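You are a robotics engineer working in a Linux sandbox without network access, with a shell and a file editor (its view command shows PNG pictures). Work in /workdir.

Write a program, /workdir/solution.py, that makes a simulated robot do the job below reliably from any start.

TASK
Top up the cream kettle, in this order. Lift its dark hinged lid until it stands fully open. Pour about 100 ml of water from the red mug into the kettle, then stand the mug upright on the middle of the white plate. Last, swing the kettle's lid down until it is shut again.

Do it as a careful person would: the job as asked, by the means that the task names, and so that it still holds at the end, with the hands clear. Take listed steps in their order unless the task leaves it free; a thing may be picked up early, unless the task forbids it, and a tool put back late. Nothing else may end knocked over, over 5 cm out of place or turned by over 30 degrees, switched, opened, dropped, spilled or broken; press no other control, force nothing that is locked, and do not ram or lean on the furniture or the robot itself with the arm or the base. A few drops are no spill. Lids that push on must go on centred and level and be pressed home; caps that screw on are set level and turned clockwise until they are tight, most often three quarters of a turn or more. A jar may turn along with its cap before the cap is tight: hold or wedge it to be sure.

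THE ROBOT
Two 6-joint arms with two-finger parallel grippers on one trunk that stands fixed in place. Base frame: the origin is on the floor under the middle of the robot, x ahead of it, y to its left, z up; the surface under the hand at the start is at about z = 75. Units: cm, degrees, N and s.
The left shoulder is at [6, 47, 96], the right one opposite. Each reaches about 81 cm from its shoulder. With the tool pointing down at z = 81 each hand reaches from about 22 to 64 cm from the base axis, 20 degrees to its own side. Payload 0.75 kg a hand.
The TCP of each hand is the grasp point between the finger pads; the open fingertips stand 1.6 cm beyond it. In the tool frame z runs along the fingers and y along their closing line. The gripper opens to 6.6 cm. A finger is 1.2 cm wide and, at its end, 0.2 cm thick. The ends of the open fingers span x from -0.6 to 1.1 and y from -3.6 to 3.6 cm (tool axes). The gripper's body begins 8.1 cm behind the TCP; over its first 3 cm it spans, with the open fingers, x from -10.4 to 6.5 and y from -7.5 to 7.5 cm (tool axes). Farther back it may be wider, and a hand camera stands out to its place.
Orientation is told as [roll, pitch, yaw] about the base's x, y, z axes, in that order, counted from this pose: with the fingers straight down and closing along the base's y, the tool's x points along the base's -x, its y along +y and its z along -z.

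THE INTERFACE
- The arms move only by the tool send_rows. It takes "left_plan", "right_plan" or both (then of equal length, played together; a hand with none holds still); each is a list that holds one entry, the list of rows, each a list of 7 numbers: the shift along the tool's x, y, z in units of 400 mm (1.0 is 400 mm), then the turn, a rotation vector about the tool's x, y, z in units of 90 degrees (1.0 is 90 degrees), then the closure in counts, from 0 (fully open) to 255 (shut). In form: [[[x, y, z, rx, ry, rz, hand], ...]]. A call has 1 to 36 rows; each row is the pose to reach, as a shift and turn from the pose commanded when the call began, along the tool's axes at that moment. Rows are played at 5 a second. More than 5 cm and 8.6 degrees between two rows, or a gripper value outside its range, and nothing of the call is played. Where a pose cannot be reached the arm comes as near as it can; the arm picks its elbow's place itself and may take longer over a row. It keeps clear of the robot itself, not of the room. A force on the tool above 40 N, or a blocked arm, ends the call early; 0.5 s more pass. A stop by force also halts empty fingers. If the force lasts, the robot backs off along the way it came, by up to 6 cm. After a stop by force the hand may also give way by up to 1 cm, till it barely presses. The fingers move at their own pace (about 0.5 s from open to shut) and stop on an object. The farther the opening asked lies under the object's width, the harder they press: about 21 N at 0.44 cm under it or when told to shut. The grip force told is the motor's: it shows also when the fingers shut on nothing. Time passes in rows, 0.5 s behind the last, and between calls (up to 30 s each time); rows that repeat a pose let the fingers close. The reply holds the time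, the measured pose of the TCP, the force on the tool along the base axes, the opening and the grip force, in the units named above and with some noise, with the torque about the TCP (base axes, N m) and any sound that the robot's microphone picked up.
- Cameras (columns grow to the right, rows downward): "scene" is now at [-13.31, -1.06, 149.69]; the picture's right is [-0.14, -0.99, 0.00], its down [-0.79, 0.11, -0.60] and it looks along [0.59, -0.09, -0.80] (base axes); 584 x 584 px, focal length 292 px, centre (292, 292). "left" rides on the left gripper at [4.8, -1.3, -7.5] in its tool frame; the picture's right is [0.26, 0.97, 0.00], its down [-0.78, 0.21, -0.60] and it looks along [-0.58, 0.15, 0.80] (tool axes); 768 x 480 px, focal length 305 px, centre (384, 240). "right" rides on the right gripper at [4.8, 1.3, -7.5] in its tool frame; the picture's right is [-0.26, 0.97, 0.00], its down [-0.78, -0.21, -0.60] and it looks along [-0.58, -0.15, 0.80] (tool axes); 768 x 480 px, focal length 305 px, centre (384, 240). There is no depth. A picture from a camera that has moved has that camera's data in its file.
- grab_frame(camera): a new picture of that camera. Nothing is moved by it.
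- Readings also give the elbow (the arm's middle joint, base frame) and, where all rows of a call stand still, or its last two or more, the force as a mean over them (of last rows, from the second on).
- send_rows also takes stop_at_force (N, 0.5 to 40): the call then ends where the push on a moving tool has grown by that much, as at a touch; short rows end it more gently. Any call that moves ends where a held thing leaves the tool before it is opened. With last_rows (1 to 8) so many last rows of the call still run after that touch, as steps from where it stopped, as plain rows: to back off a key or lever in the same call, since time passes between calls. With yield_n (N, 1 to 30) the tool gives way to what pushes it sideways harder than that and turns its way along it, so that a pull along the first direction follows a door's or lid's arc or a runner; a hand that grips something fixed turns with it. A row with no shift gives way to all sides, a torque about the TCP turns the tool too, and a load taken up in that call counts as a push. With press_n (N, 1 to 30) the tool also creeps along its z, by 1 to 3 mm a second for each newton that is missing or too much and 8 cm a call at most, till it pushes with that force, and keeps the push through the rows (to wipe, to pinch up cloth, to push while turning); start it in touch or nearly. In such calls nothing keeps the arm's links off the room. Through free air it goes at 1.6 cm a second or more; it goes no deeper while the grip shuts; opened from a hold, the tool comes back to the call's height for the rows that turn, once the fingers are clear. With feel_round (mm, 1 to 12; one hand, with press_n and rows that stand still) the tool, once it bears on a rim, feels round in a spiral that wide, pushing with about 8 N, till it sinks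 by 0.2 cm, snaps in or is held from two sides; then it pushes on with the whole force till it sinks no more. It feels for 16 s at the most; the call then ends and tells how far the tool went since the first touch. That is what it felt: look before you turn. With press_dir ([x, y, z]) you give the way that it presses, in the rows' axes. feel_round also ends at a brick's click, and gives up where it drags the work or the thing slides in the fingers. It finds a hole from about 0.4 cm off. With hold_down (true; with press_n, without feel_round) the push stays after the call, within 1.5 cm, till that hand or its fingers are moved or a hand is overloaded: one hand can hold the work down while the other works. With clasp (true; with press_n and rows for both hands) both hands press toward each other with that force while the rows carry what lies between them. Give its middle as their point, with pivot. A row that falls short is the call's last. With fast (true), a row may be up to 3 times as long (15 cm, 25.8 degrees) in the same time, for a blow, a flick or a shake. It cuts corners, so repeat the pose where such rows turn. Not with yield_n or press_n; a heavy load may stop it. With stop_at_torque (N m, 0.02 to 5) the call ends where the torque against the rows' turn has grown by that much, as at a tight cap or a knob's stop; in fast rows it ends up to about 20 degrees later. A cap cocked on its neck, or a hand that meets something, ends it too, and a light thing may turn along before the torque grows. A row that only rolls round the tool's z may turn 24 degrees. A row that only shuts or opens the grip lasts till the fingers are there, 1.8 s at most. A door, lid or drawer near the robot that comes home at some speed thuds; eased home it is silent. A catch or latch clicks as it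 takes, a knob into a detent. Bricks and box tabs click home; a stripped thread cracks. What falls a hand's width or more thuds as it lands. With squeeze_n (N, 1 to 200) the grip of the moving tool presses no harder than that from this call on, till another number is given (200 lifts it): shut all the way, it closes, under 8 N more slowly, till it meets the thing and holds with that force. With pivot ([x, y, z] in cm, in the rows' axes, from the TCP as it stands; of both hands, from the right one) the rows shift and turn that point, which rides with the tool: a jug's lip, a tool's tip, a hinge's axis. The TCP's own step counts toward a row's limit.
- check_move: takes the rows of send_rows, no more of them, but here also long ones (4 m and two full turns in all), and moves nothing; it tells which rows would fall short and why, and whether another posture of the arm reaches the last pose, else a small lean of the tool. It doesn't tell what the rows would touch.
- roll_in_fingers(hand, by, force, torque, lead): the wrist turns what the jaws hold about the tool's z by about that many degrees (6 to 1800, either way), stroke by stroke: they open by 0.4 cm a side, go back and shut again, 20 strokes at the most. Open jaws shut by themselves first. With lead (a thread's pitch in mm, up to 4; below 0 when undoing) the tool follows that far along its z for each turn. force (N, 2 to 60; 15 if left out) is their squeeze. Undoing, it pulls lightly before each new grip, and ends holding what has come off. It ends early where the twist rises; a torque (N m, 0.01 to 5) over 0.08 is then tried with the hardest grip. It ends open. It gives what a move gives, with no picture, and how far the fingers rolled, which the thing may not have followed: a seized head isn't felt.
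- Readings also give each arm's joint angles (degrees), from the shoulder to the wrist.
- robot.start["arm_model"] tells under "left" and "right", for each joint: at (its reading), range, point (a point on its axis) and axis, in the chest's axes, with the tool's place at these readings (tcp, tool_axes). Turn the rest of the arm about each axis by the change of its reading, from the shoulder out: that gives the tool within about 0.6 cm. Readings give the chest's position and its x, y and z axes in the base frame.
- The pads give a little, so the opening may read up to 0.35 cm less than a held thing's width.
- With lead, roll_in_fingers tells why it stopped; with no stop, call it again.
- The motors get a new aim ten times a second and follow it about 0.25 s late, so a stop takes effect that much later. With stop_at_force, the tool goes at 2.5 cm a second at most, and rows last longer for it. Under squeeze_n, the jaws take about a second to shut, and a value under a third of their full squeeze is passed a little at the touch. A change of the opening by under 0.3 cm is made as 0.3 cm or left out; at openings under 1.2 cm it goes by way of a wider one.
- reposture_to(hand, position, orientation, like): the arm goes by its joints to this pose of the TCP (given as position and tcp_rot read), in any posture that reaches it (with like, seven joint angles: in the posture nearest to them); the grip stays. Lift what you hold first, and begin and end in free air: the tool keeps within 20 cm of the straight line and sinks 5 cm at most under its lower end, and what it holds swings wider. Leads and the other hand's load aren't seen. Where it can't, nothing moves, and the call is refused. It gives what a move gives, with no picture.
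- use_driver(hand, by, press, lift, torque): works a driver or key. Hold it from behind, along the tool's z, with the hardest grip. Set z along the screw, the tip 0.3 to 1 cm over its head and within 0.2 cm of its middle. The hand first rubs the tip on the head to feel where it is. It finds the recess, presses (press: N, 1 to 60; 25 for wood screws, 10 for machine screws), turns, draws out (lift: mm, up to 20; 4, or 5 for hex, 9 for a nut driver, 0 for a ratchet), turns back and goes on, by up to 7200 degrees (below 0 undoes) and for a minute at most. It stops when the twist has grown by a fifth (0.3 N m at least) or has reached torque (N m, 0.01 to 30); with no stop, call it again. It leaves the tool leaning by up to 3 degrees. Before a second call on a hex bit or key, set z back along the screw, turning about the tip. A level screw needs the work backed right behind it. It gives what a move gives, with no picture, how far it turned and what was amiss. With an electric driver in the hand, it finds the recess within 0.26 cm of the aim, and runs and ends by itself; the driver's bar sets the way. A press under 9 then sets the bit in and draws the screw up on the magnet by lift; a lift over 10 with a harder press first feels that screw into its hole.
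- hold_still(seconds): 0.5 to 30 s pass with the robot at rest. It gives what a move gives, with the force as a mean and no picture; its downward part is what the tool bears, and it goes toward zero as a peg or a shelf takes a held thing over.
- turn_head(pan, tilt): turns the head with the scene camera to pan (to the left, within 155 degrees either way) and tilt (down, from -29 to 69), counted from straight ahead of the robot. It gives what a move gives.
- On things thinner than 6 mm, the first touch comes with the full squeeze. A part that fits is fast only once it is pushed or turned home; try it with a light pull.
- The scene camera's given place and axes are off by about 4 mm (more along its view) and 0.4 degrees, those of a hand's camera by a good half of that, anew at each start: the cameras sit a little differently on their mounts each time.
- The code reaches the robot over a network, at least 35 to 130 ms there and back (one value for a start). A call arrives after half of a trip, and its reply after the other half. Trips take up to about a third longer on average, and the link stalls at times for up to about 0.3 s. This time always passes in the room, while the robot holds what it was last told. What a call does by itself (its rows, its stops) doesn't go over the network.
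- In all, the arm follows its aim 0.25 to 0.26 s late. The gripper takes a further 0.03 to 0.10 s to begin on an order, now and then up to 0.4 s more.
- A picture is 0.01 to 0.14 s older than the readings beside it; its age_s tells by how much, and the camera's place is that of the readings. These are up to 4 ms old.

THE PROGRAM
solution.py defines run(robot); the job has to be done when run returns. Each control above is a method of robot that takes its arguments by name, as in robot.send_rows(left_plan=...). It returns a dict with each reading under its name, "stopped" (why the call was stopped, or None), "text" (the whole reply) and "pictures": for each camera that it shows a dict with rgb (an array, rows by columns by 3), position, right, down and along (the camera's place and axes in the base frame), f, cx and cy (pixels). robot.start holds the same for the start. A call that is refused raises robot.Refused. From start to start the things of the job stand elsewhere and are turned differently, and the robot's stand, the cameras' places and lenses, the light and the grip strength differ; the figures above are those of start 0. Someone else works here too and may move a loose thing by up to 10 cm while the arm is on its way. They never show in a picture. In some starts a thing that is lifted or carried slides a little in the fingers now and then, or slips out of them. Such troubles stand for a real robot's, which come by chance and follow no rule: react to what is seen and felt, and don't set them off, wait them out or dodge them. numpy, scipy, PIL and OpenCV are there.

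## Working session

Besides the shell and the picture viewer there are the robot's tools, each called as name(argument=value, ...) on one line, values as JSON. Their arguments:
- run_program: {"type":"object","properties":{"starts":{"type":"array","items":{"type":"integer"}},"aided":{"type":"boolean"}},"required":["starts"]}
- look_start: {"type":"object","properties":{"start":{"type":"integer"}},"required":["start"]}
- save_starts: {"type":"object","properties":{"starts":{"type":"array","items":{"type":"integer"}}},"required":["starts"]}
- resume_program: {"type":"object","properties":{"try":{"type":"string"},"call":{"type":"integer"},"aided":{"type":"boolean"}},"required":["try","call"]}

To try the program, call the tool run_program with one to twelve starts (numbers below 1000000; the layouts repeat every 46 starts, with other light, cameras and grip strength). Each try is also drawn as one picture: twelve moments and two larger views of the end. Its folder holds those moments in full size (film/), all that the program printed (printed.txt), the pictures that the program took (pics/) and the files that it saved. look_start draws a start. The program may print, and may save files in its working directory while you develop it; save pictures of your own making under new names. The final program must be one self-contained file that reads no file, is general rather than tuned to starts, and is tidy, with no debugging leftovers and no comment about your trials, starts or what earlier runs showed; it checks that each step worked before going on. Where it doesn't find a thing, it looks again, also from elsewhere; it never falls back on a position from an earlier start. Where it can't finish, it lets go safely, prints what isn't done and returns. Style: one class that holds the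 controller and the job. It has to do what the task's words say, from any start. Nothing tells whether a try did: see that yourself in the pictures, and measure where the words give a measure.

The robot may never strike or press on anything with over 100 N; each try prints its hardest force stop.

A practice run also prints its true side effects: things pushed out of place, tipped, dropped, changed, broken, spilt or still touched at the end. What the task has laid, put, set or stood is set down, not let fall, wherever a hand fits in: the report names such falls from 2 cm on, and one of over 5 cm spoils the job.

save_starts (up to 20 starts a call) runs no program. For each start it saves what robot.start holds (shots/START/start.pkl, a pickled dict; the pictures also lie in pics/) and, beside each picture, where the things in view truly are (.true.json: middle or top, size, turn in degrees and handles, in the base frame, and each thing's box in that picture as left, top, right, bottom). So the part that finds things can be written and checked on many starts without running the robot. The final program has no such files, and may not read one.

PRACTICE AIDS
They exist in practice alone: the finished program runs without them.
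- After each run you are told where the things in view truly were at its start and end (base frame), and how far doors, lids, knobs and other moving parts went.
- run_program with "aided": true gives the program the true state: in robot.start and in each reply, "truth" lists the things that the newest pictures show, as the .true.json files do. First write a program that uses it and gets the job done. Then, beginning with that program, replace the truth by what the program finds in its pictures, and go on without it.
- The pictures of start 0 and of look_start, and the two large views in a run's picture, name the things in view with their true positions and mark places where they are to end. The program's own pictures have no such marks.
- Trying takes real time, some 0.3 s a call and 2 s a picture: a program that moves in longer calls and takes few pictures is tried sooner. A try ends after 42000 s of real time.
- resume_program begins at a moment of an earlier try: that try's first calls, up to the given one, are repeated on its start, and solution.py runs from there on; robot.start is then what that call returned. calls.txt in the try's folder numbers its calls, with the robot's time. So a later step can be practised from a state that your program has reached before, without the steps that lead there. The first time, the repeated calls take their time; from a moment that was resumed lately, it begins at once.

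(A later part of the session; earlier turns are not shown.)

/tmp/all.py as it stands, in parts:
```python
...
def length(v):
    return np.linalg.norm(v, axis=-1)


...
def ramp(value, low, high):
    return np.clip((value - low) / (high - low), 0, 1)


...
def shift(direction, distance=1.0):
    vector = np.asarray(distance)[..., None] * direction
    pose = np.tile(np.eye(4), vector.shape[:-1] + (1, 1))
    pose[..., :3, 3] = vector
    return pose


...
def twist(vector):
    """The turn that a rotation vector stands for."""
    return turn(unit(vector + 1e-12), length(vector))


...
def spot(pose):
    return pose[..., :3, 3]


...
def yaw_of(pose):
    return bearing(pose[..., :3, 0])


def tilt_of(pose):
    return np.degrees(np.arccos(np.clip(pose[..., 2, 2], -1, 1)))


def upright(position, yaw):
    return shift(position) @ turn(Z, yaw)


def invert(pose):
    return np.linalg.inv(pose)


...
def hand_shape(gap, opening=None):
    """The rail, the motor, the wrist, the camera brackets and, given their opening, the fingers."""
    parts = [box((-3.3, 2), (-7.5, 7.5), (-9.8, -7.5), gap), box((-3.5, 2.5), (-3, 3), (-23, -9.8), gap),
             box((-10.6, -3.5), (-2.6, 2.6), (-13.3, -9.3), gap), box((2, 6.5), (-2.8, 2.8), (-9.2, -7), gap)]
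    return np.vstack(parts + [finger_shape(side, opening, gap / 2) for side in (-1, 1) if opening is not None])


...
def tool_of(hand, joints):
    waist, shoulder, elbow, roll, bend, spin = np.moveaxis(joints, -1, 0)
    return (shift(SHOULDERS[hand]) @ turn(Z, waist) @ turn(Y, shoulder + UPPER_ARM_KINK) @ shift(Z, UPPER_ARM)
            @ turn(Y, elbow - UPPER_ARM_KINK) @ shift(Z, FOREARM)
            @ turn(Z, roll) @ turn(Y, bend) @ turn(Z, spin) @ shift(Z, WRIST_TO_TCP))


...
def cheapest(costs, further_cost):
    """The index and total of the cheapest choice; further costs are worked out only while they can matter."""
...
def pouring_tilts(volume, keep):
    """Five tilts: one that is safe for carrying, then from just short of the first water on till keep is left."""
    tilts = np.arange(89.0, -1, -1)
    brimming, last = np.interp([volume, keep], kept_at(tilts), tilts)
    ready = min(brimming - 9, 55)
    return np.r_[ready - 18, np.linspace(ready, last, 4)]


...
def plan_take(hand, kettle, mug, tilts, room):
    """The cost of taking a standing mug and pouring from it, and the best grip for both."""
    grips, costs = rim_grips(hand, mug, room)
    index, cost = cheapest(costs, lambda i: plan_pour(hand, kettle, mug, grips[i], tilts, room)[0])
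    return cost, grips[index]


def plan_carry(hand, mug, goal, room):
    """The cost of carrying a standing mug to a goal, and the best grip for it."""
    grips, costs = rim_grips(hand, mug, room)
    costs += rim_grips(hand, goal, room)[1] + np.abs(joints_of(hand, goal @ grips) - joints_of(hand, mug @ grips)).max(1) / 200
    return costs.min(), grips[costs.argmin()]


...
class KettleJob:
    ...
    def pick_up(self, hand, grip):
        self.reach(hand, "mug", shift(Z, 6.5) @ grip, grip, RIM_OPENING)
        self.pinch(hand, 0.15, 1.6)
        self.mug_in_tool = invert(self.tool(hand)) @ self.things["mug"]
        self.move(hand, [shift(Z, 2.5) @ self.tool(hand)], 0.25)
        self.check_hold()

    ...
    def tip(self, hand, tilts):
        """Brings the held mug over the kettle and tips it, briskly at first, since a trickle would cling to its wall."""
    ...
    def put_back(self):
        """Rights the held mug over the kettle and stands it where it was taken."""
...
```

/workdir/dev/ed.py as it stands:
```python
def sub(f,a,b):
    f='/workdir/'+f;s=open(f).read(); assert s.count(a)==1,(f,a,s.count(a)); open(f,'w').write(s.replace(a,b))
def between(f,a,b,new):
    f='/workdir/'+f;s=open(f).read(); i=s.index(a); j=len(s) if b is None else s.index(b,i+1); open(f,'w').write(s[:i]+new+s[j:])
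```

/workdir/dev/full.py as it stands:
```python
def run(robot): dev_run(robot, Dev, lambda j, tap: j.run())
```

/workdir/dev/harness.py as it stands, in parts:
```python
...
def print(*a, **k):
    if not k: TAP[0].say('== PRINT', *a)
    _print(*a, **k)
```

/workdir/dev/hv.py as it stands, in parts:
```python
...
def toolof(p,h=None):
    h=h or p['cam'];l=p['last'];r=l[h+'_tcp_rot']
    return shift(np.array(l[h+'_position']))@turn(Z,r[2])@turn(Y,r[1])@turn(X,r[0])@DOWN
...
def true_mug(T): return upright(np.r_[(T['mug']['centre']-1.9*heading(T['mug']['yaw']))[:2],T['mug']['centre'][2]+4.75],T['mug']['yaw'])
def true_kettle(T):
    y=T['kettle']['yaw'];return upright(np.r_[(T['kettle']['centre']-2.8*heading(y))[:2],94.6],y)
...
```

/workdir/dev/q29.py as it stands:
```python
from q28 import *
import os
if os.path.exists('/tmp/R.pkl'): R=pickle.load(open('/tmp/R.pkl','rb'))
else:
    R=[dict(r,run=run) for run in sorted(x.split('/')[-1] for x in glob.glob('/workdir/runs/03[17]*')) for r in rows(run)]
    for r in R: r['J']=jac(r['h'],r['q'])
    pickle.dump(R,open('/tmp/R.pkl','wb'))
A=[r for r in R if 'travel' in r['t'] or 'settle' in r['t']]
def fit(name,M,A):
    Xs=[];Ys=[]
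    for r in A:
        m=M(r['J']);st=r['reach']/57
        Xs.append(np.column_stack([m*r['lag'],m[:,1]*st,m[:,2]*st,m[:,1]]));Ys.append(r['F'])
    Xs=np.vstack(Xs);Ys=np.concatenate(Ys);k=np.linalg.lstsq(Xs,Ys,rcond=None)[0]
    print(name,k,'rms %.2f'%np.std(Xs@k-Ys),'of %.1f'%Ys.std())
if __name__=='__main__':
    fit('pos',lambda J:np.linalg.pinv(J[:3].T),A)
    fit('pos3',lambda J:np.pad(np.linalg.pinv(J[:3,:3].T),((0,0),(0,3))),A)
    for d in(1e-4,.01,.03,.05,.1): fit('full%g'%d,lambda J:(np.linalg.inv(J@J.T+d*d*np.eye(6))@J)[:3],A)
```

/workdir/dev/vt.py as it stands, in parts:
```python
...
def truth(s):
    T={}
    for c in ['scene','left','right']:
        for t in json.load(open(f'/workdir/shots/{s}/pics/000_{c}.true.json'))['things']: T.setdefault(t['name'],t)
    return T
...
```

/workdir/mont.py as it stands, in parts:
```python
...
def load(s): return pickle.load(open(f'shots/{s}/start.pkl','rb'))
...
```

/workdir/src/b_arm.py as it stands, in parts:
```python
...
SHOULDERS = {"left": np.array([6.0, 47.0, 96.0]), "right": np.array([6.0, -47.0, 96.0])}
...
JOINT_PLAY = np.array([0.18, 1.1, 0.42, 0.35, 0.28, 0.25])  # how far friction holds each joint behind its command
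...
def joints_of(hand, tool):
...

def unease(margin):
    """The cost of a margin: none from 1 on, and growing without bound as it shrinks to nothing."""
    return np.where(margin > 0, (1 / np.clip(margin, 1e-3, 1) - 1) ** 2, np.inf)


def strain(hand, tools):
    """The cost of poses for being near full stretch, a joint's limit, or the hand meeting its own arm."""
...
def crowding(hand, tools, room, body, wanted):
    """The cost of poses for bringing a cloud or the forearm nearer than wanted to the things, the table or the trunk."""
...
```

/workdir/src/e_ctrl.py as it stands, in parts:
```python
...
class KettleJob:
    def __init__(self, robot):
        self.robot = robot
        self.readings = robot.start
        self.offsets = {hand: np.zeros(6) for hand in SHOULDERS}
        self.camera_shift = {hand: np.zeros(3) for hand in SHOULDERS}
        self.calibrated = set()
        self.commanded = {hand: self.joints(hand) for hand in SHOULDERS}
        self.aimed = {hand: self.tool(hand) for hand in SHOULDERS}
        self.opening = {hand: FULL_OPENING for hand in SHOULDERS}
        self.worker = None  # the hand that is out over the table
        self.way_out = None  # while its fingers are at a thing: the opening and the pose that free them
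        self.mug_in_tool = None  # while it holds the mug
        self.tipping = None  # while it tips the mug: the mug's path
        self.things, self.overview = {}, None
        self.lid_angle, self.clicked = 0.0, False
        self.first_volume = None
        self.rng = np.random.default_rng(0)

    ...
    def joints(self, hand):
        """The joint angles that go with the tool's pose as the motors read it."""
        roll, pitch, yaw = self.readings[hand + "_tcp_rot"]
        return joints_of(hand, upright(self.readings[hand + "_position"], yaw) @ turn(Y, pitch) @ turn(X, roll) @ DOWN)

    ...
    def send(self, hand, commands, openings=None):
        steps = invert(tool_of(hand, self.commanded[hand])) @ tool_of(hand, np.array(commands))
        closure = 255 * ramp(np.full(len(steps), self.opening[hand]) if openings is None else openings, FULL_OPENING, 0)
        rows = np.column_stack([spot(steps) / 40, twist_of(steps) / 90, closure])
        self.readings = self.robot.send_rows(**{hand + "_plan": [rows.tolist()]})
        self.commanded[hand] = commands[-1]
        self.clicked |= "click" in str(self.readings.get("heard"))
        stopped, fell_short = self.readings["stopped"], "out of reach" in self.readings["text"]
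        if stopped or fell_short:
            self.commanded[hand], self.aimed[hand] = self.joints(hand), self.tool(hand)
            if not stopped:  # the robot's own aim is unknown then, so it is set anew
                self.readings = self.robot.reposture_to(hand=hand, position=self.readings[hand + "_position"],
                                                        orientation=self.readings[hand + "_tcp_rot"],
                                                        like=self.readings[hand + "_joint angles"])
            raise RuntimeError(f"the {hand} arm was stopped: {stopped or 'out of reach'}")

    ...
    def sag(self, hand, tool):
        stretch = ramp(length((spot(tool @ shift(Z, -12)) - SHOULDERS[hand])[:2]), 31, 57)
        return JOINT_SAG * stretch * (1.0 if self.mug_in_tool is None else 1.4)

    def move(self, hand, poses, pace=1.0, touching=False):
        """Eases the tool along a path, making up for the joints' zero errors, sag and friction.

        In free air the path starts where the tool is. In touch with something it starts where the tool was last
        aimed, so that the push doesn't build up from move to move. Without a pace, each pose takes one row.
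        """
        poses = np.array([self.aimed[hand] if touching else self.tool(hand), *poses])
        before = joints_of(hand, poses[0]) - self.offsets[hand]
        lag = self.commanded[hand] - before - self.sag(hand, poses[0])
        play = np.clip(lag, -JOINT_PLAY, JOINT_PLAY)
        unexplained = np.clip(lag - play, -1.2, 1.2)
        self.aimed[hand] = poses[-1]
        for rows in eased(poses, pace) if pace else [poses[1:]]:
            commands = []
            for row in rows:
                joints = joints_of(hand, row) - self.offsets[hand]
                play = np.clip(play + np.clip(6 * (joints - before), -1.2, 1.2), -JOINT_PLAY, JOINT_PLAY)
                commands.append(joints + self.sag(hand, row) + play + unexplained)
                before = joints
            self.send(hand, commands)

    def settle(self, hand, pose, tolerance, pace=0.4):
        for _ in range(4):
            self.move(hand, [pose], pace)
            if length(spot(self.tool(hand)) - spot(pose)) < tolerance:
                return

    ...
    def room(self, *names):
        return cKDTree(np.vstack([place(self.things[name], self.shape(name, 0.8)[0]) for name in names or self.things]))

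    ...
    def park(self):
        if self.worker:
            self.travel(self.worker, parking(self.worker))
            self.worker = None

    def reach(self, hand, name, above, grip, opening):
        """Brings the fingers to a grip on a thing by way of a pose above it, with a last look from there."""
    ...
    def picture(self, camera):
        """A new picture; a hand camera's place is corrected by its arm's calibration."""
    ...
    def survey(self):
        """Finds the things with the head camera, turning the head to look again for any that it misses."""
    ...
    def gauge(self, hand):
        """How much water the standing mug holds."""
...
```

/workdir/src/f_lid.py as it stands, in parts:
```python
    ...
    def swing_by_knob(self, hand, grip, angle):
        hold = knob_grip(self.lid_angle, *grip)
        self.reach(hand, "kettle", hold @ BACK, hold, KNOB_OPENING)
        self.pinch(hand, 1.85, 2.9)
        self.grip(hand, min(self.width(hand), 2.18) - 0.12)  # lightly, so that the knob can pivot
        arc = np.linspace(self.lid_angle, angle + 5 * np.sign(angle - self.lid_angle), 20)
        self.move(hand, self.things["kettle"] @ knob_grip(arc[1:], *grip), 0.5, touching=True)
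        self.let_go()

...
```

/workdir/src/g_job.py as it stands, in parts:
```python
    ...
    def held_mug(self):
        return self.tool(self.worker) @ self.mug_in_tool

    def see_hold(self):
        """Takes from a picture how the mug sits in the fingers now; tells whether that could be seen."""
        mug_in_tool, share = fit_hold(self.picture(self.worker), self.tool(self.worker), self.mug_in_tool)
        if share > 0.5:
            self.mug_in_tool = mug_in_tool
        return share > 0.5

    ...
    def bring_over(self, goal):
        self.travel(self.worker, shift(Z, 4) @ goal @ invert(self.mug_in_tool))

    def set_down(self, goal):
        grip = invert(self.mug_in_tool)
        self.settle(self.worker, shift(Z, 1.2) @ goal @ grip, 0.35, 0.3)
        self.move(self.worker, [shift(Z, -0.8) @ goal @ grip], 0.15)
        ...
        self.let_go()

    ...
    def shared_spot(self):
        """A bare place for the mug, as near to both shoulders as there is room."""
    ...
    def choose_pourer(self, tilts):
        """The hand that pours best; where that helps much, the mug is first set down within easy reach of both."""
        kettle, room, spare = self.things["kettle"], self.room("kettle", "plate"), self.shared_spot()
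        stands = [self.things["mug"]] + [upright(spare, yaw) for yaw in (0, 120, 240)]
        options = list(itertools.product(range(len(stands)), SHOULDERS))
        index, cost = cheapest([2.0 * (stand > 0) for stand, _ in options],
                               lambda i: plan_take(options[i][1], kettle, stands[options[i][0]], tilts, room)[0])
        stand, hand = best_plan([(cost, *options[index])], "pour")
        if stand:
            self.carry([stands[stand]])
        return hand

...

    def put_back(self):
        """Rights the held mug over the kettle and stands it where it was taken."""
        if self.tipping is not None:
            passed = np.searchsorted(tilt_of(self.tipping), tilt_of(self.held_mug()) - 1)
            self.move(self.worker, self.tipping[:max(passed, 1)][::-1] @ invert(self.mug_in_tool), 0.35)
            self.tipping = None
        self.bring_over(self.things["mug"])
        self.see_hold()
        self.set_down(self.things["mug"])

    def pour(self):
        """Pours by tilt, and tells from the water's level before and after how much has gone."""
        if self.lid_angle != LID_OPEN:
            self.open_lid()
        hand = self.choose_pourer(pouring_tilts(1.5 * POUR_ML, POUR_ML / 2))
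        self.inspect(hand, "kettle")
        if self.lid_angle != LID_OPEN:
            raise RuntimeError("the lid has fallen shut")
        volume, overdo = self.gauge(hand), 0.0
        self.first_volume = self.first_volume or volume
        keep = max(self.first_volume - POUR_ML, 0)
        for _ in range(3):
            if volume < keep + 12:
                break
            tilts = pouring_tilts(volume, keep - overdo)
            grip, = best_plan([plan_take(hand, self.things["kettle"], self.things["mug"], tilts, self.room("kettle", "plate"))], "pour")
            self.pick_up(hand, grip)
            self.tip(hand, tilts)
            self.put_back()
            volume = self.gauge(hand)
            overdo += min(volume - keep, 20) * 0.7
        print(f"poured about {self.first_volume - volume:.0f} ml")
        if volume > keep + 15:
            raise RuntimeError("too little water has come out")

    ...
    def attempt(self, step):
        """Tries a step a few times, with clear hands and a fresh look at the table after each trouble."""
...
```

```bash
cd /workdir/dev; grep -E "^(69|7[0-4]) " ../runs/037_start58/dev.txt | cut -c1-150; for f in ../runs/03[17]*/dev.txt; do echo -n "$(basename $(dirname $f)) "; grep -m1 -B60 "== gauge" $f | grep -oE "lid [0-9.]+" | tail -1 | tr '\n' ';'; done; echo; python3 kl.py 037_start46 037_start50 037_start52 037_start60 037_start68| grep -E "knob|##" | grep -v pinch | cut -c1-150
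```

```text
69 swing_lid>swing_by_knob>move l t 200.6 [ 37.9  21.2 102. ] e [-0.6 -0.4  0.2] F [ 2 -4 11] w 2.14 | lid 82.0 K [39.0,16.7,84.9] 98.0 1 M [27.4,-14.
70 swing_by_knob>let_go>grip l t 203.8 [ 37.8  21.2 102. ] e [-0.6 -0.4  0.2] F [-6  1  0] w 4.58 | lid 76.1 K [39.0,16.5,84.8] 98.0 0 M [27.4,-14.4,7
71 swing_by_knob>let_go>move l t 205.5 [ 37.8  25.8 100.9] e [-0.7 -0.1 -0.7] F [ 3 -1  6] w 4.58 | lid 76.1 K [39.0,16.5,84.8] 98.0 0 M [27.4,-14.4,7
72 swing_lid>inspect>visit PIC 21 left
73 visit>travel>move l t 210.4 [ 38.1  25.9 108.6] e [-0.3 -0.1 -0.5] F [  0   0 -10] w 6.58 | lid 76.1 K [39.0,16.5,84.8] 98.0 0 M [27.4,-14.4,79.7] 
74 visit>travel>move l t 213.8 [ 28.4  14.4 117.2] e [-0.4  0.2  0.1] F [-15   7  -5] w 6.58 | lid 76.1 K [39.0,16.5,84.8] 98.0 0 M [27.4,-14.4,79.7] 
031_start25 lid 82.0;031_start29 lid 81.8;031_start48 lid 82.0;031_start56 lid 81.8;031_start67 lid 82.0;031_start80 lid 81.8;037_start46 lid 82.0;037_start47 lid 81.9;037_start50 lid 82.0;037_start52 lid 81.8;037_start54 lid 81.8;037_start58 lid 76.1;037_start60 lid 81.9;037_start62 lid 82.0;037_start68 lid 82.0;037_start70 lid 82.0;
## 037_start46
45 lid>swing_by_knob>move l lid 43.1 K [42. 14. 58.] 1 bel [0.1 0.5 0.1] -3 pad [0.1 0.1 0. ] w 2.31 F [-21   8  -4]  
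46 lid>swing_by_knob>move l lid 82.0 K [42.2 14.2 56. ] 1 bel [-0.2  0.3  0.1] -1 pad [-0.1  0.   0.6] w 2.31 F [-12   2   4]  
47 ng_by_knob>let_go>grip l lid 82.0 K [42.2 14.4 54. ] 0 bel [-0.1  0.1  0.1] 1 pad [ 0.3 -0.   0.8] w 4.62 F [-16   3   1]  
178 lid>swing_by_knob>move l lid 41.2 K [42.3 14.8 56. ] 0 bel [-0.5  0.4  0.1] 1 pad [ 0.3 -0.2 -0.1] w 2.14 F [ 9 -4 -2]  
179 lid>swing_by_knob>move l lid 5.2 K [42.2 14.8 56. ] 0 bel [-0.4  0.4  0.1] 1 pad [ 0.4 -0.2 -0.6] w 2.14 F [-6 14 -2]  
## 037_start50
52 lid>swing_by_knob>move l lid 43.2 K [60.3 23.7 84. ] 0 bel [-0.3 -0.3 -0. ] -1 pad [-0.  -0.1  0.2] w 2.32 F [14 -2  6]  
53 lid>swing_by_knob>move l lid 82.0 K [60.2 23.8 83. ] 0 bel [-0.2 -0.4 -0. ] 0 pad [-0.1 -0.1  0.5] w 2.32 F [-4 -3  5]  
223 lid>swing_by_knob>move l lid 35.9 K [60.  24.2 85. ] 0 bel [-0.5 -0.8  0.1] 1 pad [ 0.8  0.  -0. ] w 2.32 F [ 1  3 -3]  
224 lid>swing_by_knob>move l lid 2.2 K [60.  24.1 86. ] 0 bel [-0.5 -0.7  0.1] 0 pad [ 0.7 -0.  -0.5] w 2.32 F [-27  16   0]  
## 037_start52
48 lid>swing_by_knob>move l lid 45.9 K [54.  28.6 99. ] 0 bel [-0.4 -0.7 -0. ] -1 pad [-0.2 -0.1 -0. ] w 2.14 F [21 -1  3]  
49 lid>swing_by_knob>move l lid 82.0 K [54.  28.8 99. ] 1 bel [-0.4 -0.9 -0. ] -1 pad [-0.3 -0.1  0.5] w 2.14 F [ 4 -3 10]  
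193 lid>swing_by_knob>move l lid 41.9 K [54.1 28.7 99. ] 0 bel [-0.6 -0.7  0. ] 1 pad [ 0.6  0.  -0.3] w 2.14 F [ -9   5 -10]  
194 lid>swing_by_knob>move l lid 2.6 K [ 54.3  28.5 100. ] 1 bel [-0.8 -0.5  0. ] 0 pad [ 0.3 -0.1 -0.4] w 2.14 F [-22  12   1]  
195 ng_by_knob>let_go>grip l lid 2.9 K [54.  28.6 99. ] 0 bel [-0.5 -0.6  0. ] 1 pad [-0.1 -0.  -0.4] w 4.62 F [-10   4  -1]  
## 037_start60
52 lid>swing_by_knob>move l lid 42.4 K [53.2 25.5 84. ] 1 bel [ 0.9 -0.1 -0.1] 4 pad [ 0.  -0.2  0.3] w 2.3 F [ 4 -3  7]  
53 lid>swing_by_knob>move l lid 82.0 K [53.3 25.8 86. ] 0 bel [ 0.8 -0.4 -0.1] 2 pad [-0.2 -0.3  0.8] w 2.3 F [ 2 -2  8]  
206 lid>swing_by_knob>move l lid 34.3 K [53.  26.4 92. ] 1 bel [ 0.4 -0.8  0.5] -3 pad [ 1.2 -0.2  0.2] w 2.3 F [ 1  2 -7]  
207 lid>swing_by_knob>move l lid 2.4 K [52.7 25.8 90. ] 0 bel [ 0.7 -0.2  0.5] -1 pad [ 0.5 -0.1 -0.5] w 2.3 F [-17  12   0]  
## 037_start68
73 lid>swing_by_knob>move l lid 46.4 K [46.7  9.2 68. ] 0 bel [ 0.1  0.1 -0.1] -2 pad [-0.1 -0.1  0. ] w 2.31 F [ 3 -3  4]  
74 lid>swing_by_knob>move l lid 82.0 K [46.7  9.3 68. ] 0 bel [ 0.1 -0.  -0.1] -2 pad [-0.2  0.1  0.2] w 2.31 F [-1 -3  6]  
191 lid>swing_by_knob>move l lid 36.4 K [46.6  9.7 72. ] 0 bel [-0.2 -0.3  0.3] 0 pad [ 0.7 -0.1  0.2] w 2.31 F [10 -2 -2]  
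192 lid>swing_by_knob>move l lid 2.3 K [46.6  9.7 72. ] 0 bel [-0.2 -0.3  0.3] 0 pad [ 0.6 -0.2 -0.1] w 2.31 F [-18  20   1]  
```

```bash
cd /workdir/dev; cat > _e.py <<'E'
from ed import *
sub('src/b_arm.py','''def unease(margin):''','''def by_turns(start, end):
    """Commands from one posture to another in which the shoulder and the elbow take turns and go slack in between.

    As an outstretched arm draws in, the friction of both at once can read as a push that stops it.
    """
    commands = [start]
    for goal in np.linspace(start, end, int((end - start)[2] / 3) + 2)[1:]:
        for posture in np.minimum(goal, commands[-1]), goal:
            commands += 2 * [posture + JOINT_PLAY * np.sign(posture - commands[-1])] + [posture]
    return np.array(commands[1:])


def unease(margin):''')
sub('src/e_ctrl.py','''        self.worker = None  # the hand that''','''        self.stiff_below = {hand: 0 for hand in SHOULDERS}  # the elbow angle under which friction has stopped an arm
        self.worker = None  # the hand that''')
sub('src/e_ctrl.py','''            if not stopped:  # the robot's''','''            if "force" in str(stopped) and self.joints(hand)[2] < 70:
                self.stiff_below[hand] = max(self.stiff_below[hand], self.joints(hand)[2] + 10)
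            if not stopped:  # the robot's''')
between('src/e_ctrl.py','''                joints = joints_of(hand, row) - self.offsets[hand]''','    def settle','''                joints, bias = joints_of(hand, row) - self.offsets[hand], self.sag(hand, row) + unexplained
                play = np.clip(play + np.clip(6 * (joints - before), -1.2, 1.2), -JOINT_PLAY, JOINT_PLAY)
                stiff = joints[1] < before[1] and before[2] < joints[2] < self.stiff_below[hand] and not touching
                commands.extend(bias + (by_turns(before, joints) if stiff else [joints + play]))
                before = joints
            for part in np.array_split(commands, (len(commands) + 35) // 36):
                self.send(hand, part)

''')
sub('src/f_lid.py','angle + 5 * np.sign','angle + 3.5 * np.sign')
between('src/g_job.py','        index, cost = cheapest([2.0','        stand, hand = best_plan','''        detours = [0] + [1.7 + plan_carry("right", stands[0], stand, room)[0] for stand in stands[1:]]
        index, cost = cheapest([detours[stand] for stand, _ in options],
                               lambda i: plan_take(options[i][1], kettle, stands[options[i][0]], tilts, room)[0])
''')
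sub('src/g_job.py','''and stands it where it was taken."""''','''and stands it where it was taken or, if that is a stretch now, nearer."""''')
sub('src/g_job.py','''        self.bring_over(self.things["mug"])
        self.see_hold()
        self.set_down(self.things["mug"])
''','''        goals = np.array([self.things["mug"], upright(self.shared_spot(), yaw_of(self.things["mug"]))])
        tools = shift(Z, 4) @ goals @ invert(self.mug_in_tool)
        costs = strain(self.worker, tools) + crowding(self.worker, tools, self.room("kettle", "plate"), hand_shape(2.0), 4.5)
        goal = goals[np.argmin(costs + [0, 2])]
        self.bring_over(goal)
        self.see_hold()
        self.set_down(goal)
''')
E
python3 _e.py
cat > r9.py <<'E'

def body(j, tap):
    j.overview=j.picture('scene')
    j.park();j.survey()
    j.attempt(j.pour)
E
python3 res.py 037_start58 90 r9.py
```

```text
(no output)
```

resume_program(try="037_start58", call=90, aided=true)

```text
start 58: the program ran to its end; ended at 1134 s after 209 calls; force stops 6, the hardest at 40 N; side effects: mug is still touched; picture: runs/038_start58/film.png
truly, at the start (base frame, cm): kettle lid middle [39.2, 13.7, 94.9], turned to -0.0 degrees (shut 0.0, open 82.0); mug middle [27.4, -14.4, 79.7], turned -121.0 degrees; kettle middle [38.9, 16.5, 84.8], turned 97.0 degrees; side plate middle [31.2, -34.2, 76.1], turned 93.0 degrees
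truly, at the end (base frame, cm): kettle lid middle [38.7, 18.1, 100.5], turned to 76.1 degrees (shut 0.0, open 82.0); mug middle [27.5, -14.7, 79.8], turned -113.0 degrees; kettle middle [39.0, 16.5, 84.8], turned 98.0 degrees; side plate middle [31.2, -34.2, 76.1], turned 93.0 degrees; checked tea towel middle [62.9, -20.7, 75.2], its own corners [[57.0, -39.5, 75.1], [56.9, -39.4, 75.3], [82.4, -23.5, 75.3], [82.5, -23.6, 75.1]], 51% lying open
truly, parts that move: kettle lid turns from 0 (shut) to 82 (open) degrees: -0 at the start, -0 to 82 on the way, 76.1 at the end; dial turns from 0 (shut) to 355 (open) degrees: 0 at the start, 0 to 0 on the way, 0 at the end; kitchen scale tare button slides from 0 (shut) to 2 (open) mm: -0 at the start, -0 to -0 on the way, -0 at the end
trouble: the left arm was stopped: stopped in row 3 (left hand): the force on the tool passed its limit at 40 N (the readings are from after the stop); the commanded pose is now the measured one
trouble: the left arm was stopped: stopped in row 21 (left hand): the force on the tool passed its limit at 40 N (the readings are from after the stop); the commanded pose is now the measured one
trouble: the left arm was stopped: stopped in row 22 (left hand): the force on the tool passed its limit at 40 N (the readings are from after the stop); the commanded pose is now the measured one
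trouble: the left arm was stopped: stopped in row 21 (left hand): the force on the tool passed its limit at 40 N (the readings are from after the stop); the commanded pose is now the measured one
trouble: the left arm was stopped: stopped in row 15 (left hand): the force on the tool passed its limit at 40 N (the readings are from after the stop); the commanded pose is now the measured one
trouble: the left arm was stopped: stopped in row 4 (left hand): the force on the tool passed its limit at 40 N (the readings are from after the stop); the commanded pose is now the measured one
```

```bash
cd /workdir/dev; cat > q32.py <<'E'
from hv import *
import pickle
np.set_printoptions(precision=1,suppress=True,linewidth=230)
L=pickle.load(open(f'/workdir/runs/{sys.argv[1]}/log.pkl','rb'))
for n,(t,x) in enumerate(L):
    if not n or not x.get('stopped'): continue
    h=[h for h in SHOULDERS if h+'_plan' in x['args']][0]
    rw=np.array(x['args'][h+'_plan'][0]);T0=tool_of(h,x['job']['commanded'][h])
    Q=joints_of(h,np.array([T0]+[T0@shift(w[:3]*40)@twist(w[3:6]*90) for w in rw]))
    p=[y for _,y in L[:n] if h+'_position' in y][-1];q0=joints_of(h,toolof({'last':p},h));q1=joints_of(h,toolof({'last':x},h))
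    k=int(x['stopped'].split()[3]);print(n,t,'row',k,'of',len(rw),'dt %.1f'%(x['time_s']-p['time_s']),'q0',q0[1:3],'end',(q1-q0)[1:3],'z',p[h+'_position'][2],x[h+'_position'][2],p[h+'_force'],x[h+'_force'])
    for i in(1,2): print('   ',(Q-q0)[max(0,k-14):k+1,i])
E
python3 q32.py 038_start58
```

```text
27 tip>travel>move row 3 of 10 dt 3.8 q0 [49.5 59.7] end [-0.3  0.5] z 83.07 82.96 [2.0, -3.6, -15.0] [-9.0, 19.5, -1.3]
    [-3.6 -3.9 -4.7 -6. ]
    [-0.6  0.2  0.6  1. ]
71 tip>travel>move row 21 of 32 dt 8.0 q0 [49.  60.1] end [-0.1  0.7] z 83.42 83.11 [1.8, -6.8, -15.3] [-0.2, 0.2, -2.0]
    [-4.  -4.  -2.9 -2.9 -2.9 -2.9 -4.8 -4.8 -3.7 -3.7 -3.7 -3.7 -5.9 -5.9 -4.8]
    [-0.1 -0.1 -0.1  0.7  0.7  0.2  0.2  0.2  0.2  1.3  1.3  0.9  0.9  0.9  0.9]
116 tip>travel>move row 22 of 31 dt 9.6 q0 [47.1 62.5] end [-0.8  1. ] z 84.09 84.22 [0.5, -0.2, -15.2] [-2.4, 5.5, -1.4]
    [-3.4 -2.3 -2.3 -2.3 -2.3 -4.  -4.  -2.9 -2.9 -2.9 -2.9 -4.9 -4.9 -3.8 -3.8]
    [-0.2 -0.2  0.5  0.5  0.1  0.1  0.1  0.1  0.9  0.9  0.5  0.5  0.5  0.5  1.5]
117 bring_over>travel>move row 21 of 36 dt 5.3 q0 [46.4 63.5] end [-1.2  0.5] z 84.22 84.91 [-2.4, 5.5, -1.4] [-3.3, 4.0, -1.4]
    [-3.2 -3.2 -2.1 -2.1 -2.1 -2.1 -4.2 -4.2 -3.1 -3.1 -3.1 -3.1 -5.6 -5.6 -4.5]
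    [-0.2 -0.2 -0.2  0.4  0.4 -0.  -0.  -0.  -0.   0.6  0.6  0.2  0.2  0.2  0.2]
163 tip>travel>move row 15 of 26 dt 5.5 q0 [47.6 62.5] end [-0.2 -0.5] z 83.64 84.07 [8.1, -18.1, -22.8] [-2.6, 7.6, -2.0]
    [-4.2 -4.2 -3.1 -3.1 -3.1 -3.1 -4.5 -4.5 -3.4 -3.4 -3.4 -3.4 -5.1 -5.9 -6.8]
    [-0.7 -0.7 -0.7 -0.3 -0.3 -0.7 -0.7 -0.7 -0.7 -0.2 -0.2 -0.7 -0.9 -1.1 -1.2]
209 tip>travel>move row 4 of 30 dt 6.7 q0 [50.4 57.5] end [-0.   0.1] z 83.37 83.34 [3.4, -9.7, -15.8] [-7.0, 16.5, -1.9]
    [-3.7 -3.9 -3.9 -2.8 -2.8]
    [-0.5 -0.3 -0.3 -0.3  0.3]
```

```bash
cd /workdir/dev; cat > _e.py <<'E'
from ed import *
between('src/b_arm.py','def by_turns','def unease','''def zigzag(start, end):
    """Commands from one posture to another by small rises and dips.

    Where the shoulder and the elbow of an outstretched arm turn against each other, their friction reads as a push
    that can stop the arm. In a rise or a dip, neither of them bears against the other.
    """
    commands = [start]
    for goal in np.linspace(start, end, int(np.abs(end - start)[1:3] @ [1, 0.3]) + 2)[1:]:
        for posture, way in (np.minimum(goal, commands[-1]), -1), (goal, 1):
            bearing_on = way * JOINT_PLAY * [0, 1, 2, 0, 0, 0]
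            commands += [commands[-1] + bearing_on, posture + bearing_on, posture + bearing_on, posture]
    return np.array(commands[1:])


''')
sub('src/e_ctrl.py','stiff = joints[1] < before[1] and before[2] < joints[2] < self.stiff_below[hand] and not touching','stiff = joints[1] < before[1] and joints[2] < self.stiff_below[hand] and not touching')
sub('src/e_ctrl.py','by_turns(','zigzag(')
E
python3 _e.py
cat > r9.py <<'E'

def body(j, tap):
    j.overview=j.picture('scene');j.confirm=lambda n:None;h='left';j.stiff_below[h]=70
    tilts=pouring_tilts(137,37);_,grip=plan_take(h,j.things['kettle'],j.things['mug'],tilts,j.room('kettle','plate'))
    j.pick_up(h,grip)
    for _ in range(3):
        try: j.tip(h,tilts);break
        except RuntimeError as e: print(str(e)[:50])
    j.put_back();j.gauge(h)
E
python3 res.py 037_start58 90 r9.py
```

```text
(no output)
```

resume_program(try="037_start58", call=90, aided=true)

```text
start 58: the program ran to its end; ended at 727 s after 77 calls; force stops 1, the hardest at 40 N; side effects: spilled 14 ml or g; something was spilt; picture: runs/039_start58/film.png
truly, at the start (base frame, cm): kettle lid middle [39.2, 13.7, 94.9], turned to -0.0 degrees (shut 0.0, open 82.0); mug middle [27.4, -14.4, 79.7], turned -121.0 degrees; kettle middle [38.9, 16.5, 84.8], turned 97.0 degrees; side plate middle [31.2, -34.2, 76.1], turned 93.0 degrees
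truly, at the end (base frame, cm): kettle lid middle [38.7, 18.1, 100.5], turned to 76.1 degrees (shut 0.0, open 82.0); mug middle [24.9, -12.8, 79.7], turned -100.0 degrees; kettle middle [39.0, 16.5, 84.8], turned 98.0 degrees; side plate middle [31.2, -34.2, 76.1], turned 93.0 degrees; checked tea towel middle [62.9, -20.7, 75.2], its own corners [[57.0, -39.5, 75.1], [56.9, -39.4, 75.3], [82.4, -23.5, 75.3], [82.5, -23.6, 75.1]], 51% lying open; mug middle [68.9, 11.3, 79.8], turned -20.0 degrees
truly, parts that move: kettle lid turns from 0 (shut) to 82 (open) degrees: -0 at the start, -0 to 76.1 on the way, 76.1 at the end
the left arm was stopped: stopped in row 19 (left 
the left arm was stopped: stopped in row 24 (left 
the mug doesn't sit well in the fingers
```

```bash
cd /workdir/dev; python3 q32.py 039_start58; grep -E "^[0-9]+ .*(move|grip)|^==" ../runs/039_start58/dev.txt | sed -E 's/\| lid.* M /M /' | cut -c1-150 | head -42
```

```text
12 tip>travel>move row 19 of 34 dt 4.5 q0 [47.9 60.4] end [-0.2  0.8] z 84.22 83.92 [4.5, -7.2, -15.7] [-2.7, 2.0, -1.1]
    [-1.9 -3.  -4.1 -4.9 -4.9 -3.8 -2.7 -2.7 -2.7 -3.8 -4.9 -5.8 -5.8 -4.7 -3.6]
    [ 1.6  0.7 -0.1 -0.1 -0.1  0.7  1.6  1.8  1.8  1.   0.2  0.2  0.2  1.   1.8]
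14 tip>travel>move row 24 of 29 dt 5.6 q0 [46.2 62.4] end [-3.5  0.4] z 84.76 88.07 [3.8, -9.8, -2.5] [0.5, -2.2, -0.3]
    [-2.6 -3.6 -4.4 -4.4 -3.3 -2.2 -2.2 -2.2 -3.3 -4.4 -5.3 -5.3 -4.2 -3.1 -3.1]
    [-0.1 -0.9 -0.9 -0.9 -0.1  0.8  1.1  1.1  0.2 -0.6 -0.6 -0.6  0.2  1.1  1.3]
2 reach>travel>move l t 294.9 [28.8 -8.6 97.4] e [0.1 0.  1.4] F [-7 23 -4] w 3.18 M [27.4,-14.4,79.7] -121.0 0 
3 reach>travel>move l t 298.2 [ 25.  -11.4  89.6] e [0.2 0.  0.6] F [-11  24  -2] w 3.18 M [27.4,-14.4,79.7] -121.0 0 
5 reach>settle>move l t 300.1 [ 25.  -11.8  87. ] e [ 0.2 -0.1  0.5] F [ 3 -4  6] w 3.18 M [27.4,-14.4,79.7] -121.0 0 
6 reach>settle>move l t 302.1 [ 24.9 -11.7  82.9] e [0.1 0.  0.3] F [ 2 -4  5] w 3.18 M [27.4,-14.4,79.7] -121.0 0 
7 pick_up>pinch>grip l t 304.2 [ 24.9 -11.7  82.8] e [0.1 0.  0.2] F [0 2 8] w 0.69 M [27.7,-14.2,79.8] -115.0 0 
8 body>pick_up>move l t 310.4 [ 24.9 -11.6  83.1] e [ 0.1 -0.  -1.9] F [  8 -20  -5] w 0.69 M [27.7,-14.1,80.0] -114.0 1 
9 body>pick_up>move l t 316.6 [ 24.7 -11.1  83.3] e [-0.1  0.5 -1.7] F [ -4   7 -10] w 0.67 M [27.5,-13.6,80.1] -115.0 2 
== hold -1.6 [-25.6   0.5] w 0.67 tilt 2.0 sh 0.90 2 err [ 0.  -0.2 -0.5]
== plan pour 1.6 [ 80.  135.    3.5   0. ]
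11 tip>travel>move l t 328.5 [ 25.3 -11.4  84.2] e [ -5.9  -3.  -19.9] F [  4  -7 -16] w 0.64 M [28.1,-13.7,81.0] -110.0 4 
12 tip>travel>move l t 333.0 [ 25.4 -11.2  83.9] e [ -5.7  -2.9 -20.2] F [-3  2 -1] w 0.59 M [28.3,-13.6,80.5] -107.0 7 {'stopped': 'stopped in row 19
== PRINT the left arm was stopped: stopped in row 19 (left 
== plan pour 1.6 [ 80.  135.    3.5   0. ]
13 tip>travel>move l t 345.2 [ 25.5 -10.7  84.8] e [-0.7 -1.1 -4.4] F [  4 -10  -2] w 0.53 M [28.4,-13.2,81.3] -106.0 10 
14 tip>travel>move l t 350.8 [ 25.8 -10.7  88.1] e [-0.4 -1.1 -1.1] F [ 0 -2  0] w 0.0 M [24.3,-12.9,79.7] -96.0 0 {'stopped': 'stopped in row 24 (lef
== PRINT the left arm was stopped: stopped in row 24 (left 
== plan pour 1.6 [ 80.  135.    3.5   0. ]
15 tip>travel>move l t 362.4 [ 26.6 -10.5  91. ] e [-10.7  -9.6 -16.2] F [  0  -1 -10] w 0.0 M [24.3,-12.9,79.7] -96.0 0 
16 tip>travel>move l t 370.0 [27.8 -9.  91.6] e [ -9.5  -8.2 -15.6] F [  4 -10   3] w 0.0 M [24.3,-12.9,79.7] -96.0 0 
17 tip>travel>move l t 377.5 [29.3 -8.4 94.8] e [ -8.   -7.5 -12.4] F [-1  1 -8] w 0.0 M [24.3,-12.9,79.7] -96.0 0 
18 tip>travel>move l t 385.1 [30.8 -7.1 97.5] e [-6.6 -6.3 -9.8] F [ 10 -17   3] w 0.0 M [24.3,-12.9,79.7] -96.0 0 
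19 tip>travel>move l t 392.7 [32.4 -5.4 99.5] e [-4.9 -4.5 -7.7] F [ 2 -5  5] w 0.0 M [24.3,-12.9,79.7] -96.0 0 
20 tip>travel>move l t 400.2 [ 34.2  -4.1 104.2] e [-3.1 -3.2 -3. ] F [ 0 -1 -7] w 0.0 M [24.3,-12.9,79.7] -96.0 0 
21 tip>travel>move l t 407.8 [ 36.5  -1.7 107.2] e [-0.8 -0.9 -0.1] F [ 3 -3  6] w 0.0 M [24.3,-12.9,79.7] -96.0 0 
22 tip>travel>move l t 415.4 [ 37.3  -0.5 108. ] e [-0.   0.4  0.8] F [-5  6 -6] w 0.0 M [24.3,-12.9,79.7] -96.0 0 
23 tip>travel>move l t 421.3 [ 46.2   1.1 109.1] e [-1.7 -7.8  2.7] F [-10  17  -6] w 0.0 M [24.3,-12.9,79.7] -96.0 0 
24 tip>travel>move l t 427.3 [ 47.7   9.  108.2] e [-0.2  0.1  1.8] F [-8 15 -4] w 0.0 M [24.3,-12.9,79.7] -96.0 0 
== PRINT the mug doesn't sit well in the fingers
25 bring_over>travel>move l t 437.1 [ 47.9   8.6 108.1] e [14.6 12.4  4.7] F [ 1  1 -3] w 0.0 M [24.3,-12.9,79.7] -96.0 0 
26 bring_over>travel>move l t 444.1 [ 47.9   7.2 108. ] e [14.6 11.   4.7] F [-2  4 -4] w 0.0 M [24.3,-12.9,79.7] -96.0 0 
27 bring_over>travel>move l t 451.0 [ 47.6   5.1 107.6] e [14.3  8.9  4.3] F [-1  3 -4] w 0.0 M [24.3,-12.9,79.7] -96.0 0 
28 bring_over>travel>move l t 458.0 [ 47.    2.8 107.2] e [13.7  6.6  3.8] F [-2  5 -7] w 0.0 M [24.3,-12.9,79.7] -96.0 0 
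29 bring_over>travel>move l t 465.2 [ 45.7   0.8 106.9] e [12.5  4.6  3.6] F [-2  3 -5] w 0.0 M [24.3,-12.9,79.7] -96.0 0 
30 bring_over>travel>move l t 472.2 [ 44.8  -0.3 106.8] e [11.6  3.5  3.4] F [-4  6 -5] w 0.0 M [24.3,-12.9,79.7] -96.0 0 
31 bring_over>travel>move l t 479.2 [ 44.3  -0.7 106.8] e [11.1  3.2  3.4] F [-7 13 -8] w 0.0 M [24.3,-12.9,79.7] -96.0 0 
32 bring_over>travel>move l t 486.2 [ 43.9  -1.1 106.5] e [10.7  2.7  3.2] F [-6 11 -9] w 0.0 M [24.3,-12.9,79.7] -96.0 0 
33 bring_over>travel>move l t 493.1 [ 42.6  -2.  105.8] e [9.4 1.9 2.4] F [-4  8 -7] w 0.0 M [24.3,-12.9,79.7] -96.0 0 
34 bring_over>travel>move l t 500.1 [ 40.5  -2.9 105.1] e [7.3 0.9 1.8] F [ 3 -5  0] w 0.0 M [24.3,-12.9,79.7] -96.0 0 
35 bring_over>travel>move l t 507.0 [ 38.1  -3.6 104.8] e [4.8 0.2 1.5] F [-6 11 -8] w 0.0 M [24.3,-12.9,79.7] -96.0 0 
36 bring_over>travel>move l t 514.0 [ 35.8  -3.7 104. ] e [2.5 0.1 0.6] F [ 2 -2 -1] w 0.0 M [24.3,-12.9,79.7] -96.0 0 
37 bring_over>travel>move l t 521.0 [ 34.1  -3.6 103.6] e [0.9 0.2 0.3] F [ 2 -3 -2] w 0.0 M [24.3,-12.9,79.7] -96.0 0 
38 bring_over>travel>move l t 527.9 [ 33.4  -3.5 103.6] e [0.2 0.3 0.3] F [-4  7 -7] w 0.0 M [24.3,-12.9,79.7] -96.0 0 
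```

```bash
cd /workdir/dev; cat > _e.py <<'E'
from ed import *
between('src/b_arm.py','def zigzag','def unease','')
sub('src/e_ctrl.py','''        self.stiff_below = {hand: 0 for hand in SHOULDERS}  # the elbow angle under which friction has stopped an arm
''','')
sub('src/e_ctrl.py','''            if "force" in str(stopped) and self.joints(hand)[2] < 70:
                self.stiff_below[hand] = max(self.stiff_below[hand], self.joints(hand)[2] + 10)
''','')
between('src/e_ctrl.py','''                joints, bias = joints_of''','    def settle','''                joints = joints_of(hand, row) - self.offsets[hand]
                play = np.clip(play + np.clip(6 * (joints - before), -1.2, 1.2), -JOINT_PLAY, JOINT_PLAY)
                commands.append(joints + self.sag(hand, row) + play + unexplained)
                before = joints
            self.send(hand, commands)

''')
E
python3 _e.py
cat > q33.py <<'E'
from hv import *
for s in range(36):
    T=vt.truth(s);m=true_mug(T);k=true_kettle(T);p=np.array(T['side plate']['centre'])
    print(s,'M',spot(m)[:2].round(0),'dL %.0f dR %.0f'%tuple(length((spot(m)-SHOULDERS[h])[:2]) for h in SHOULDERS),end=' | ' if s%3<2 else '\n')
E
python3 q33.py
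cat > q34.py <<'E'
from q29 import *
for r in R:
    if 'pick_up>move' in r['t']:
        T=tool_of(r['h'],r['q']);print(r['run'][9:],r['h'][0],'d %.0f q %.0f %.0f'%(length((spot(T)-SHOULDERS[r['h']])[:2]),*r['q'][1:3]),'lag',r['lag'][1:3].round(1),'t %.1f %.1f'%tuple(r['tau'][1:3]),end=' | ');n=globals().get('n',0)+1
        if n%3==0: print()
E
python3 q34.py
```

```text
0 M [28. -9.] dL 60 dR 45 | 1 M [ 31. -14.] dL 66 dR 41 | 2 M [34. -5.] dL 59 dR 50
3 M [ 32. -18.] dL 70 dR 39 | 4 M [41. -8.] dL 65 dR 53 | 5 M [ 24. -13.] dL 63 dR 38
6 M [33.  4.] dL 51 dR 58 | 7 M [31.  2.] dL 52 dR 55 | 8 M [ 27. -16.] dL 67 dR 37
9 M [32. -8.] dL 61 dR 46 | 10 M [39. -3.] dL 60 dR 55 | 11 M [30.  9.] dL 45 dR 61
12 M [ 28. -13.] dL 64 dR 41 | 13 M [28. -6.] dL 58 dR 46 | 14 M [39.  3.] dL 55 dR 60
15 M [ 33. -26.] dL 78 dR 34 | 16 M [34. -8.] dL 62 dR 48 | 17 M [32. -5.] dL 58 dR 49
18 M [ 37. -14.] dL 68 dR 46 | 19 M [ 35. -11.] dL 64 dR 46 | 20 M [34. -8.] dL 62 dR 48
21 M [38. -3.] dL 59 dR 55 | 22 M [ 30. -11.] dL 62 dR 44 | 23 M [31.  0.] dL 53 dR 54
24 M [33.  2.] dL 53 dR 56 | 25 M [50. -1.] dL 65 dR 64 | 26 M [40.  4.] dL 55 dR 62
27 M [30. -6.] dL 58 dR 48 | 28 M [41.  5.] dL 55 dR 63 | 29 M [31. -4.] dL 57 dR 50
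30 M [30.  5.] dL 49 dR 57 | 31 M [ 36. -18.] dL 71 dR 42 | 32 M [34. -0.] dL 55 dR 55
33 M [ 28. -16.] dL 66 dR 38 | 34 M [35. -4.] dL 59 dR 52 | 35 M [ 39. -17.] dL 72 dR 44
25 l d 63 q 49 60 lag [-3.1 -0.9] t 7.5 3.1 | 25 l d 63 q 50 57 lag [-3.3 -0.2] t 7.9 4.0 | 25 l d 62 q 52 54 lag [-3.3 -0.3] t 8.4 4.4 | 
25 l d 57 q 42 65 lag [-2.7 -0.2] t 6.5 3.5 | 25 l d 54 q 45 62 lag [-2.4 -0.6] t 6.3 3.1 | 25 r d 67 q 54 47 lag [-3.9 -0.2] t 6.2 1.8 | 
29 l d 54 q 38 75 lag [-3.1 -0.7] t 7.7 3.9 | 29 r d 47 q 32 86 lag [-3.  -0.7] t 5.9 3.5 | 48 l d 60 q 49 55 lag [-3.9 -1.8] t 8.0 4.4 | 
48 r d 49 q 32 87 lag [-3.7 -3.7] t 5.3 1.4 | 48 r d 48 q 32 85 lag [-2.5 -0.8] t 5.7 2.1 | 56 l d 56 q 46 66 lag [-2.7 -0.8] t 6.5 2.8 | 
56 l d 56 q 43 70 lag [-2.7 -0.7] t 7.6 4.2 | 56 r d 52 q 39 72 lag [-3.1 -0.4] t 6.3 3.3 | 67 r d 51 q 41 70 lag [-3.1  0.1] t 6.8 3.6 | 
67 l d 50 q 26 101 lag [-3.2 -1.2] t 7.3 5.2 | 67 r d 52 q 42 67 lag [-3.1  0.4] t 6.3 3.0 | 80 l d 56 q 43 67 lag [-2.7 -0.6] t 8.1 4.7 | 
80 r d 49 q 36 77 lag [-2.9 -1. ] t 6.0 3.1 | 46 l d 56 q 48 56 lag [-3.3 -0.2] t 7.5 3.7 | 46 r d 45 q 27 94 lag [-2.3 -0.5] t 5.7 3.5 | 
47 l d 64 q 52 53 lag [-3.4 -0.5] t 9.1 5.6 | 47 r d 45 q 28 91 lag [-2.3 -0.3] t 5.8 3.7 | 50 r d 50 q 37 78 lag [-3.5 -0.5] t 6.7 2.9 | 
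50 l d 52 q 34 82 lag [-3.8 -1.1] t 7.7 4.9 | 50 r d 54 q 45 63 lag [-3.8 -0.3] t 6.1 2.9 | 52 l d 53 q 37 77 lag [-2.9 -0.7] t 7.1 3.8 | 
52 r d 54 q 44 62 lag [-3.5 -0.5] t 6.8 3.4 | 54 r d 40 q 21 104 lag [-2.2 -0.5] t 6.2 3.9 | 54 l d 64 q 49 58 lag [-3.2 -0.4] t 8.4 4.7 | 
54 r d 43 q 25 96 lag [-2.2 -0.5] t 5.7 3.5 | 58 l d 61 q 49 60 lag [-3.5 -0.4] t 8.9 4.7 | 58 l d 62 q 49 59 lag [-3.  -1.2] t 8.6 4.5 | 
58 l d 62 q 49 60 lag [-4.7 -0.8] t 10.5 2.3 | 58 l d 62 q 50 59 lag [-3.4 -1.1] t 9.8 4.1 | 58 l d 62 q 50 59 lag [-3.3 -1.4] t 9.0 3.4 | 
60 l d 51 q 41 71 lag [-3.9 -0.8] t 6.5 3.2 | 60 r d 58 q 46 61 lag [-3.7 -0.4] t 7.8 4.5 | 62 l d 59 q 47 63 lag [-3.1 -0.4] t 6.8 3.5 | 
62 l d 61 q 42 71 lag [-3.  -0.3] t 7.3 4.3 | 62 r d 48 q 33 82 lag [-2.9 -0.6] t 6.2 3.0 | 68 l d 61 q 44 68 lag [-2.9 -0.8] t 8.5 4.5 | 
68 r d 43 q 24 98 lag [-2.  -0.7] t 5.3 2.8 | 70 l d 50 q 43 64 lag [-3.2 -0. ] t 7.0 3.8 | 70 r d 54 q 44 64 lag [-3.2 -0.6] t 5.2 0.8 | 
```

```bash
cd /workdir/dev; cat > _e.py <<'E'
from ed import *
sub('src/e_ctrl.py','''        self.things, self.overview''','''        self.overloaded = False  # whether the mug has proved too much for an outstretched arm
        self.things, self.overview''')
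sub('src/e_ctrl.py','''            if not stopped:  # the robot's''','''            self.overloaded |= "force" in str(stopped) and self.mug_in_tool is not None
            if not stopped:  # the robot's''')
between('src/g_job.py','        detours = [0]','        stand, hand = best_plan','''        detours = [0] + [1.7 + plan_carry("right", stands[0], stand, room)[0] for stand in stands[1:]]
        index, cost = cheapest([detours[stand] + (8 if self.overloaded else 0.5) * remoteness(hand, stands[stand])
                                for stand, hand in options],
                               lambda i: plan_take(options[i][1], kettle, stands[options[i][0]], tilts, room)[0])
''')
between('src/g_job.py','    def put_back','    def pour','''    def put_back(self):
        """Stands the held mug where it was taken; a tipped one is first righted, and may be stood in easier reach."""
        hand, grip = self.worker, invert(self.mug_in_tool)
        if self.tipping is not None:
            passed = np.searchsorted(tilt_of(self.tipping), tilt_of(self.held_mug()) - 1)
            self.move(hand, self.tipping[:max(passed, 1)][::-1] @ grip, 0.35)
            stands = np.array([self.things["mug"], upright(self.shared_spot(), yaw_of(self.things["mug"]))])
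            costs = (strain(hand, shift(Z, 4) @ stands @ grip) + 2 * remoteness("right", stands) + [0, 0.7]
                     + crowding(hand, stands @ grip, self.room("kettle", "plate"), hand_shape(2.0), 4.5))
            self.things["mug"], self.tipping = stands[costs.argmin()], None
        if length(spot(self.held_mug()) - spot(self.things["mug"])) > 4:
            self.bring_over(self.things["mug"])
        self.see_hold()
        self.set_down(self.things["mug"])

''')
sub('src/b_arm.py','''def unease(margin):''','''def remoteness(hand, poses):
    """0 where an arm lifts a load with ease, 1 where its joints' friction may read as a push that stops it."""
    return ramp(length(spot(poses) - SHOULDERS[hand]), 56, 66)


def unease(margin):''')
E
python3 _e.py
cat > r9.py <<'E'

def body(j, tap):
    j.overview=j.picture('scene')
    j.park();j.survey()
    j.attempt(j.pour)
E
python3 res.py 037_start58 90 r9.py
```

```text
(no output)
```

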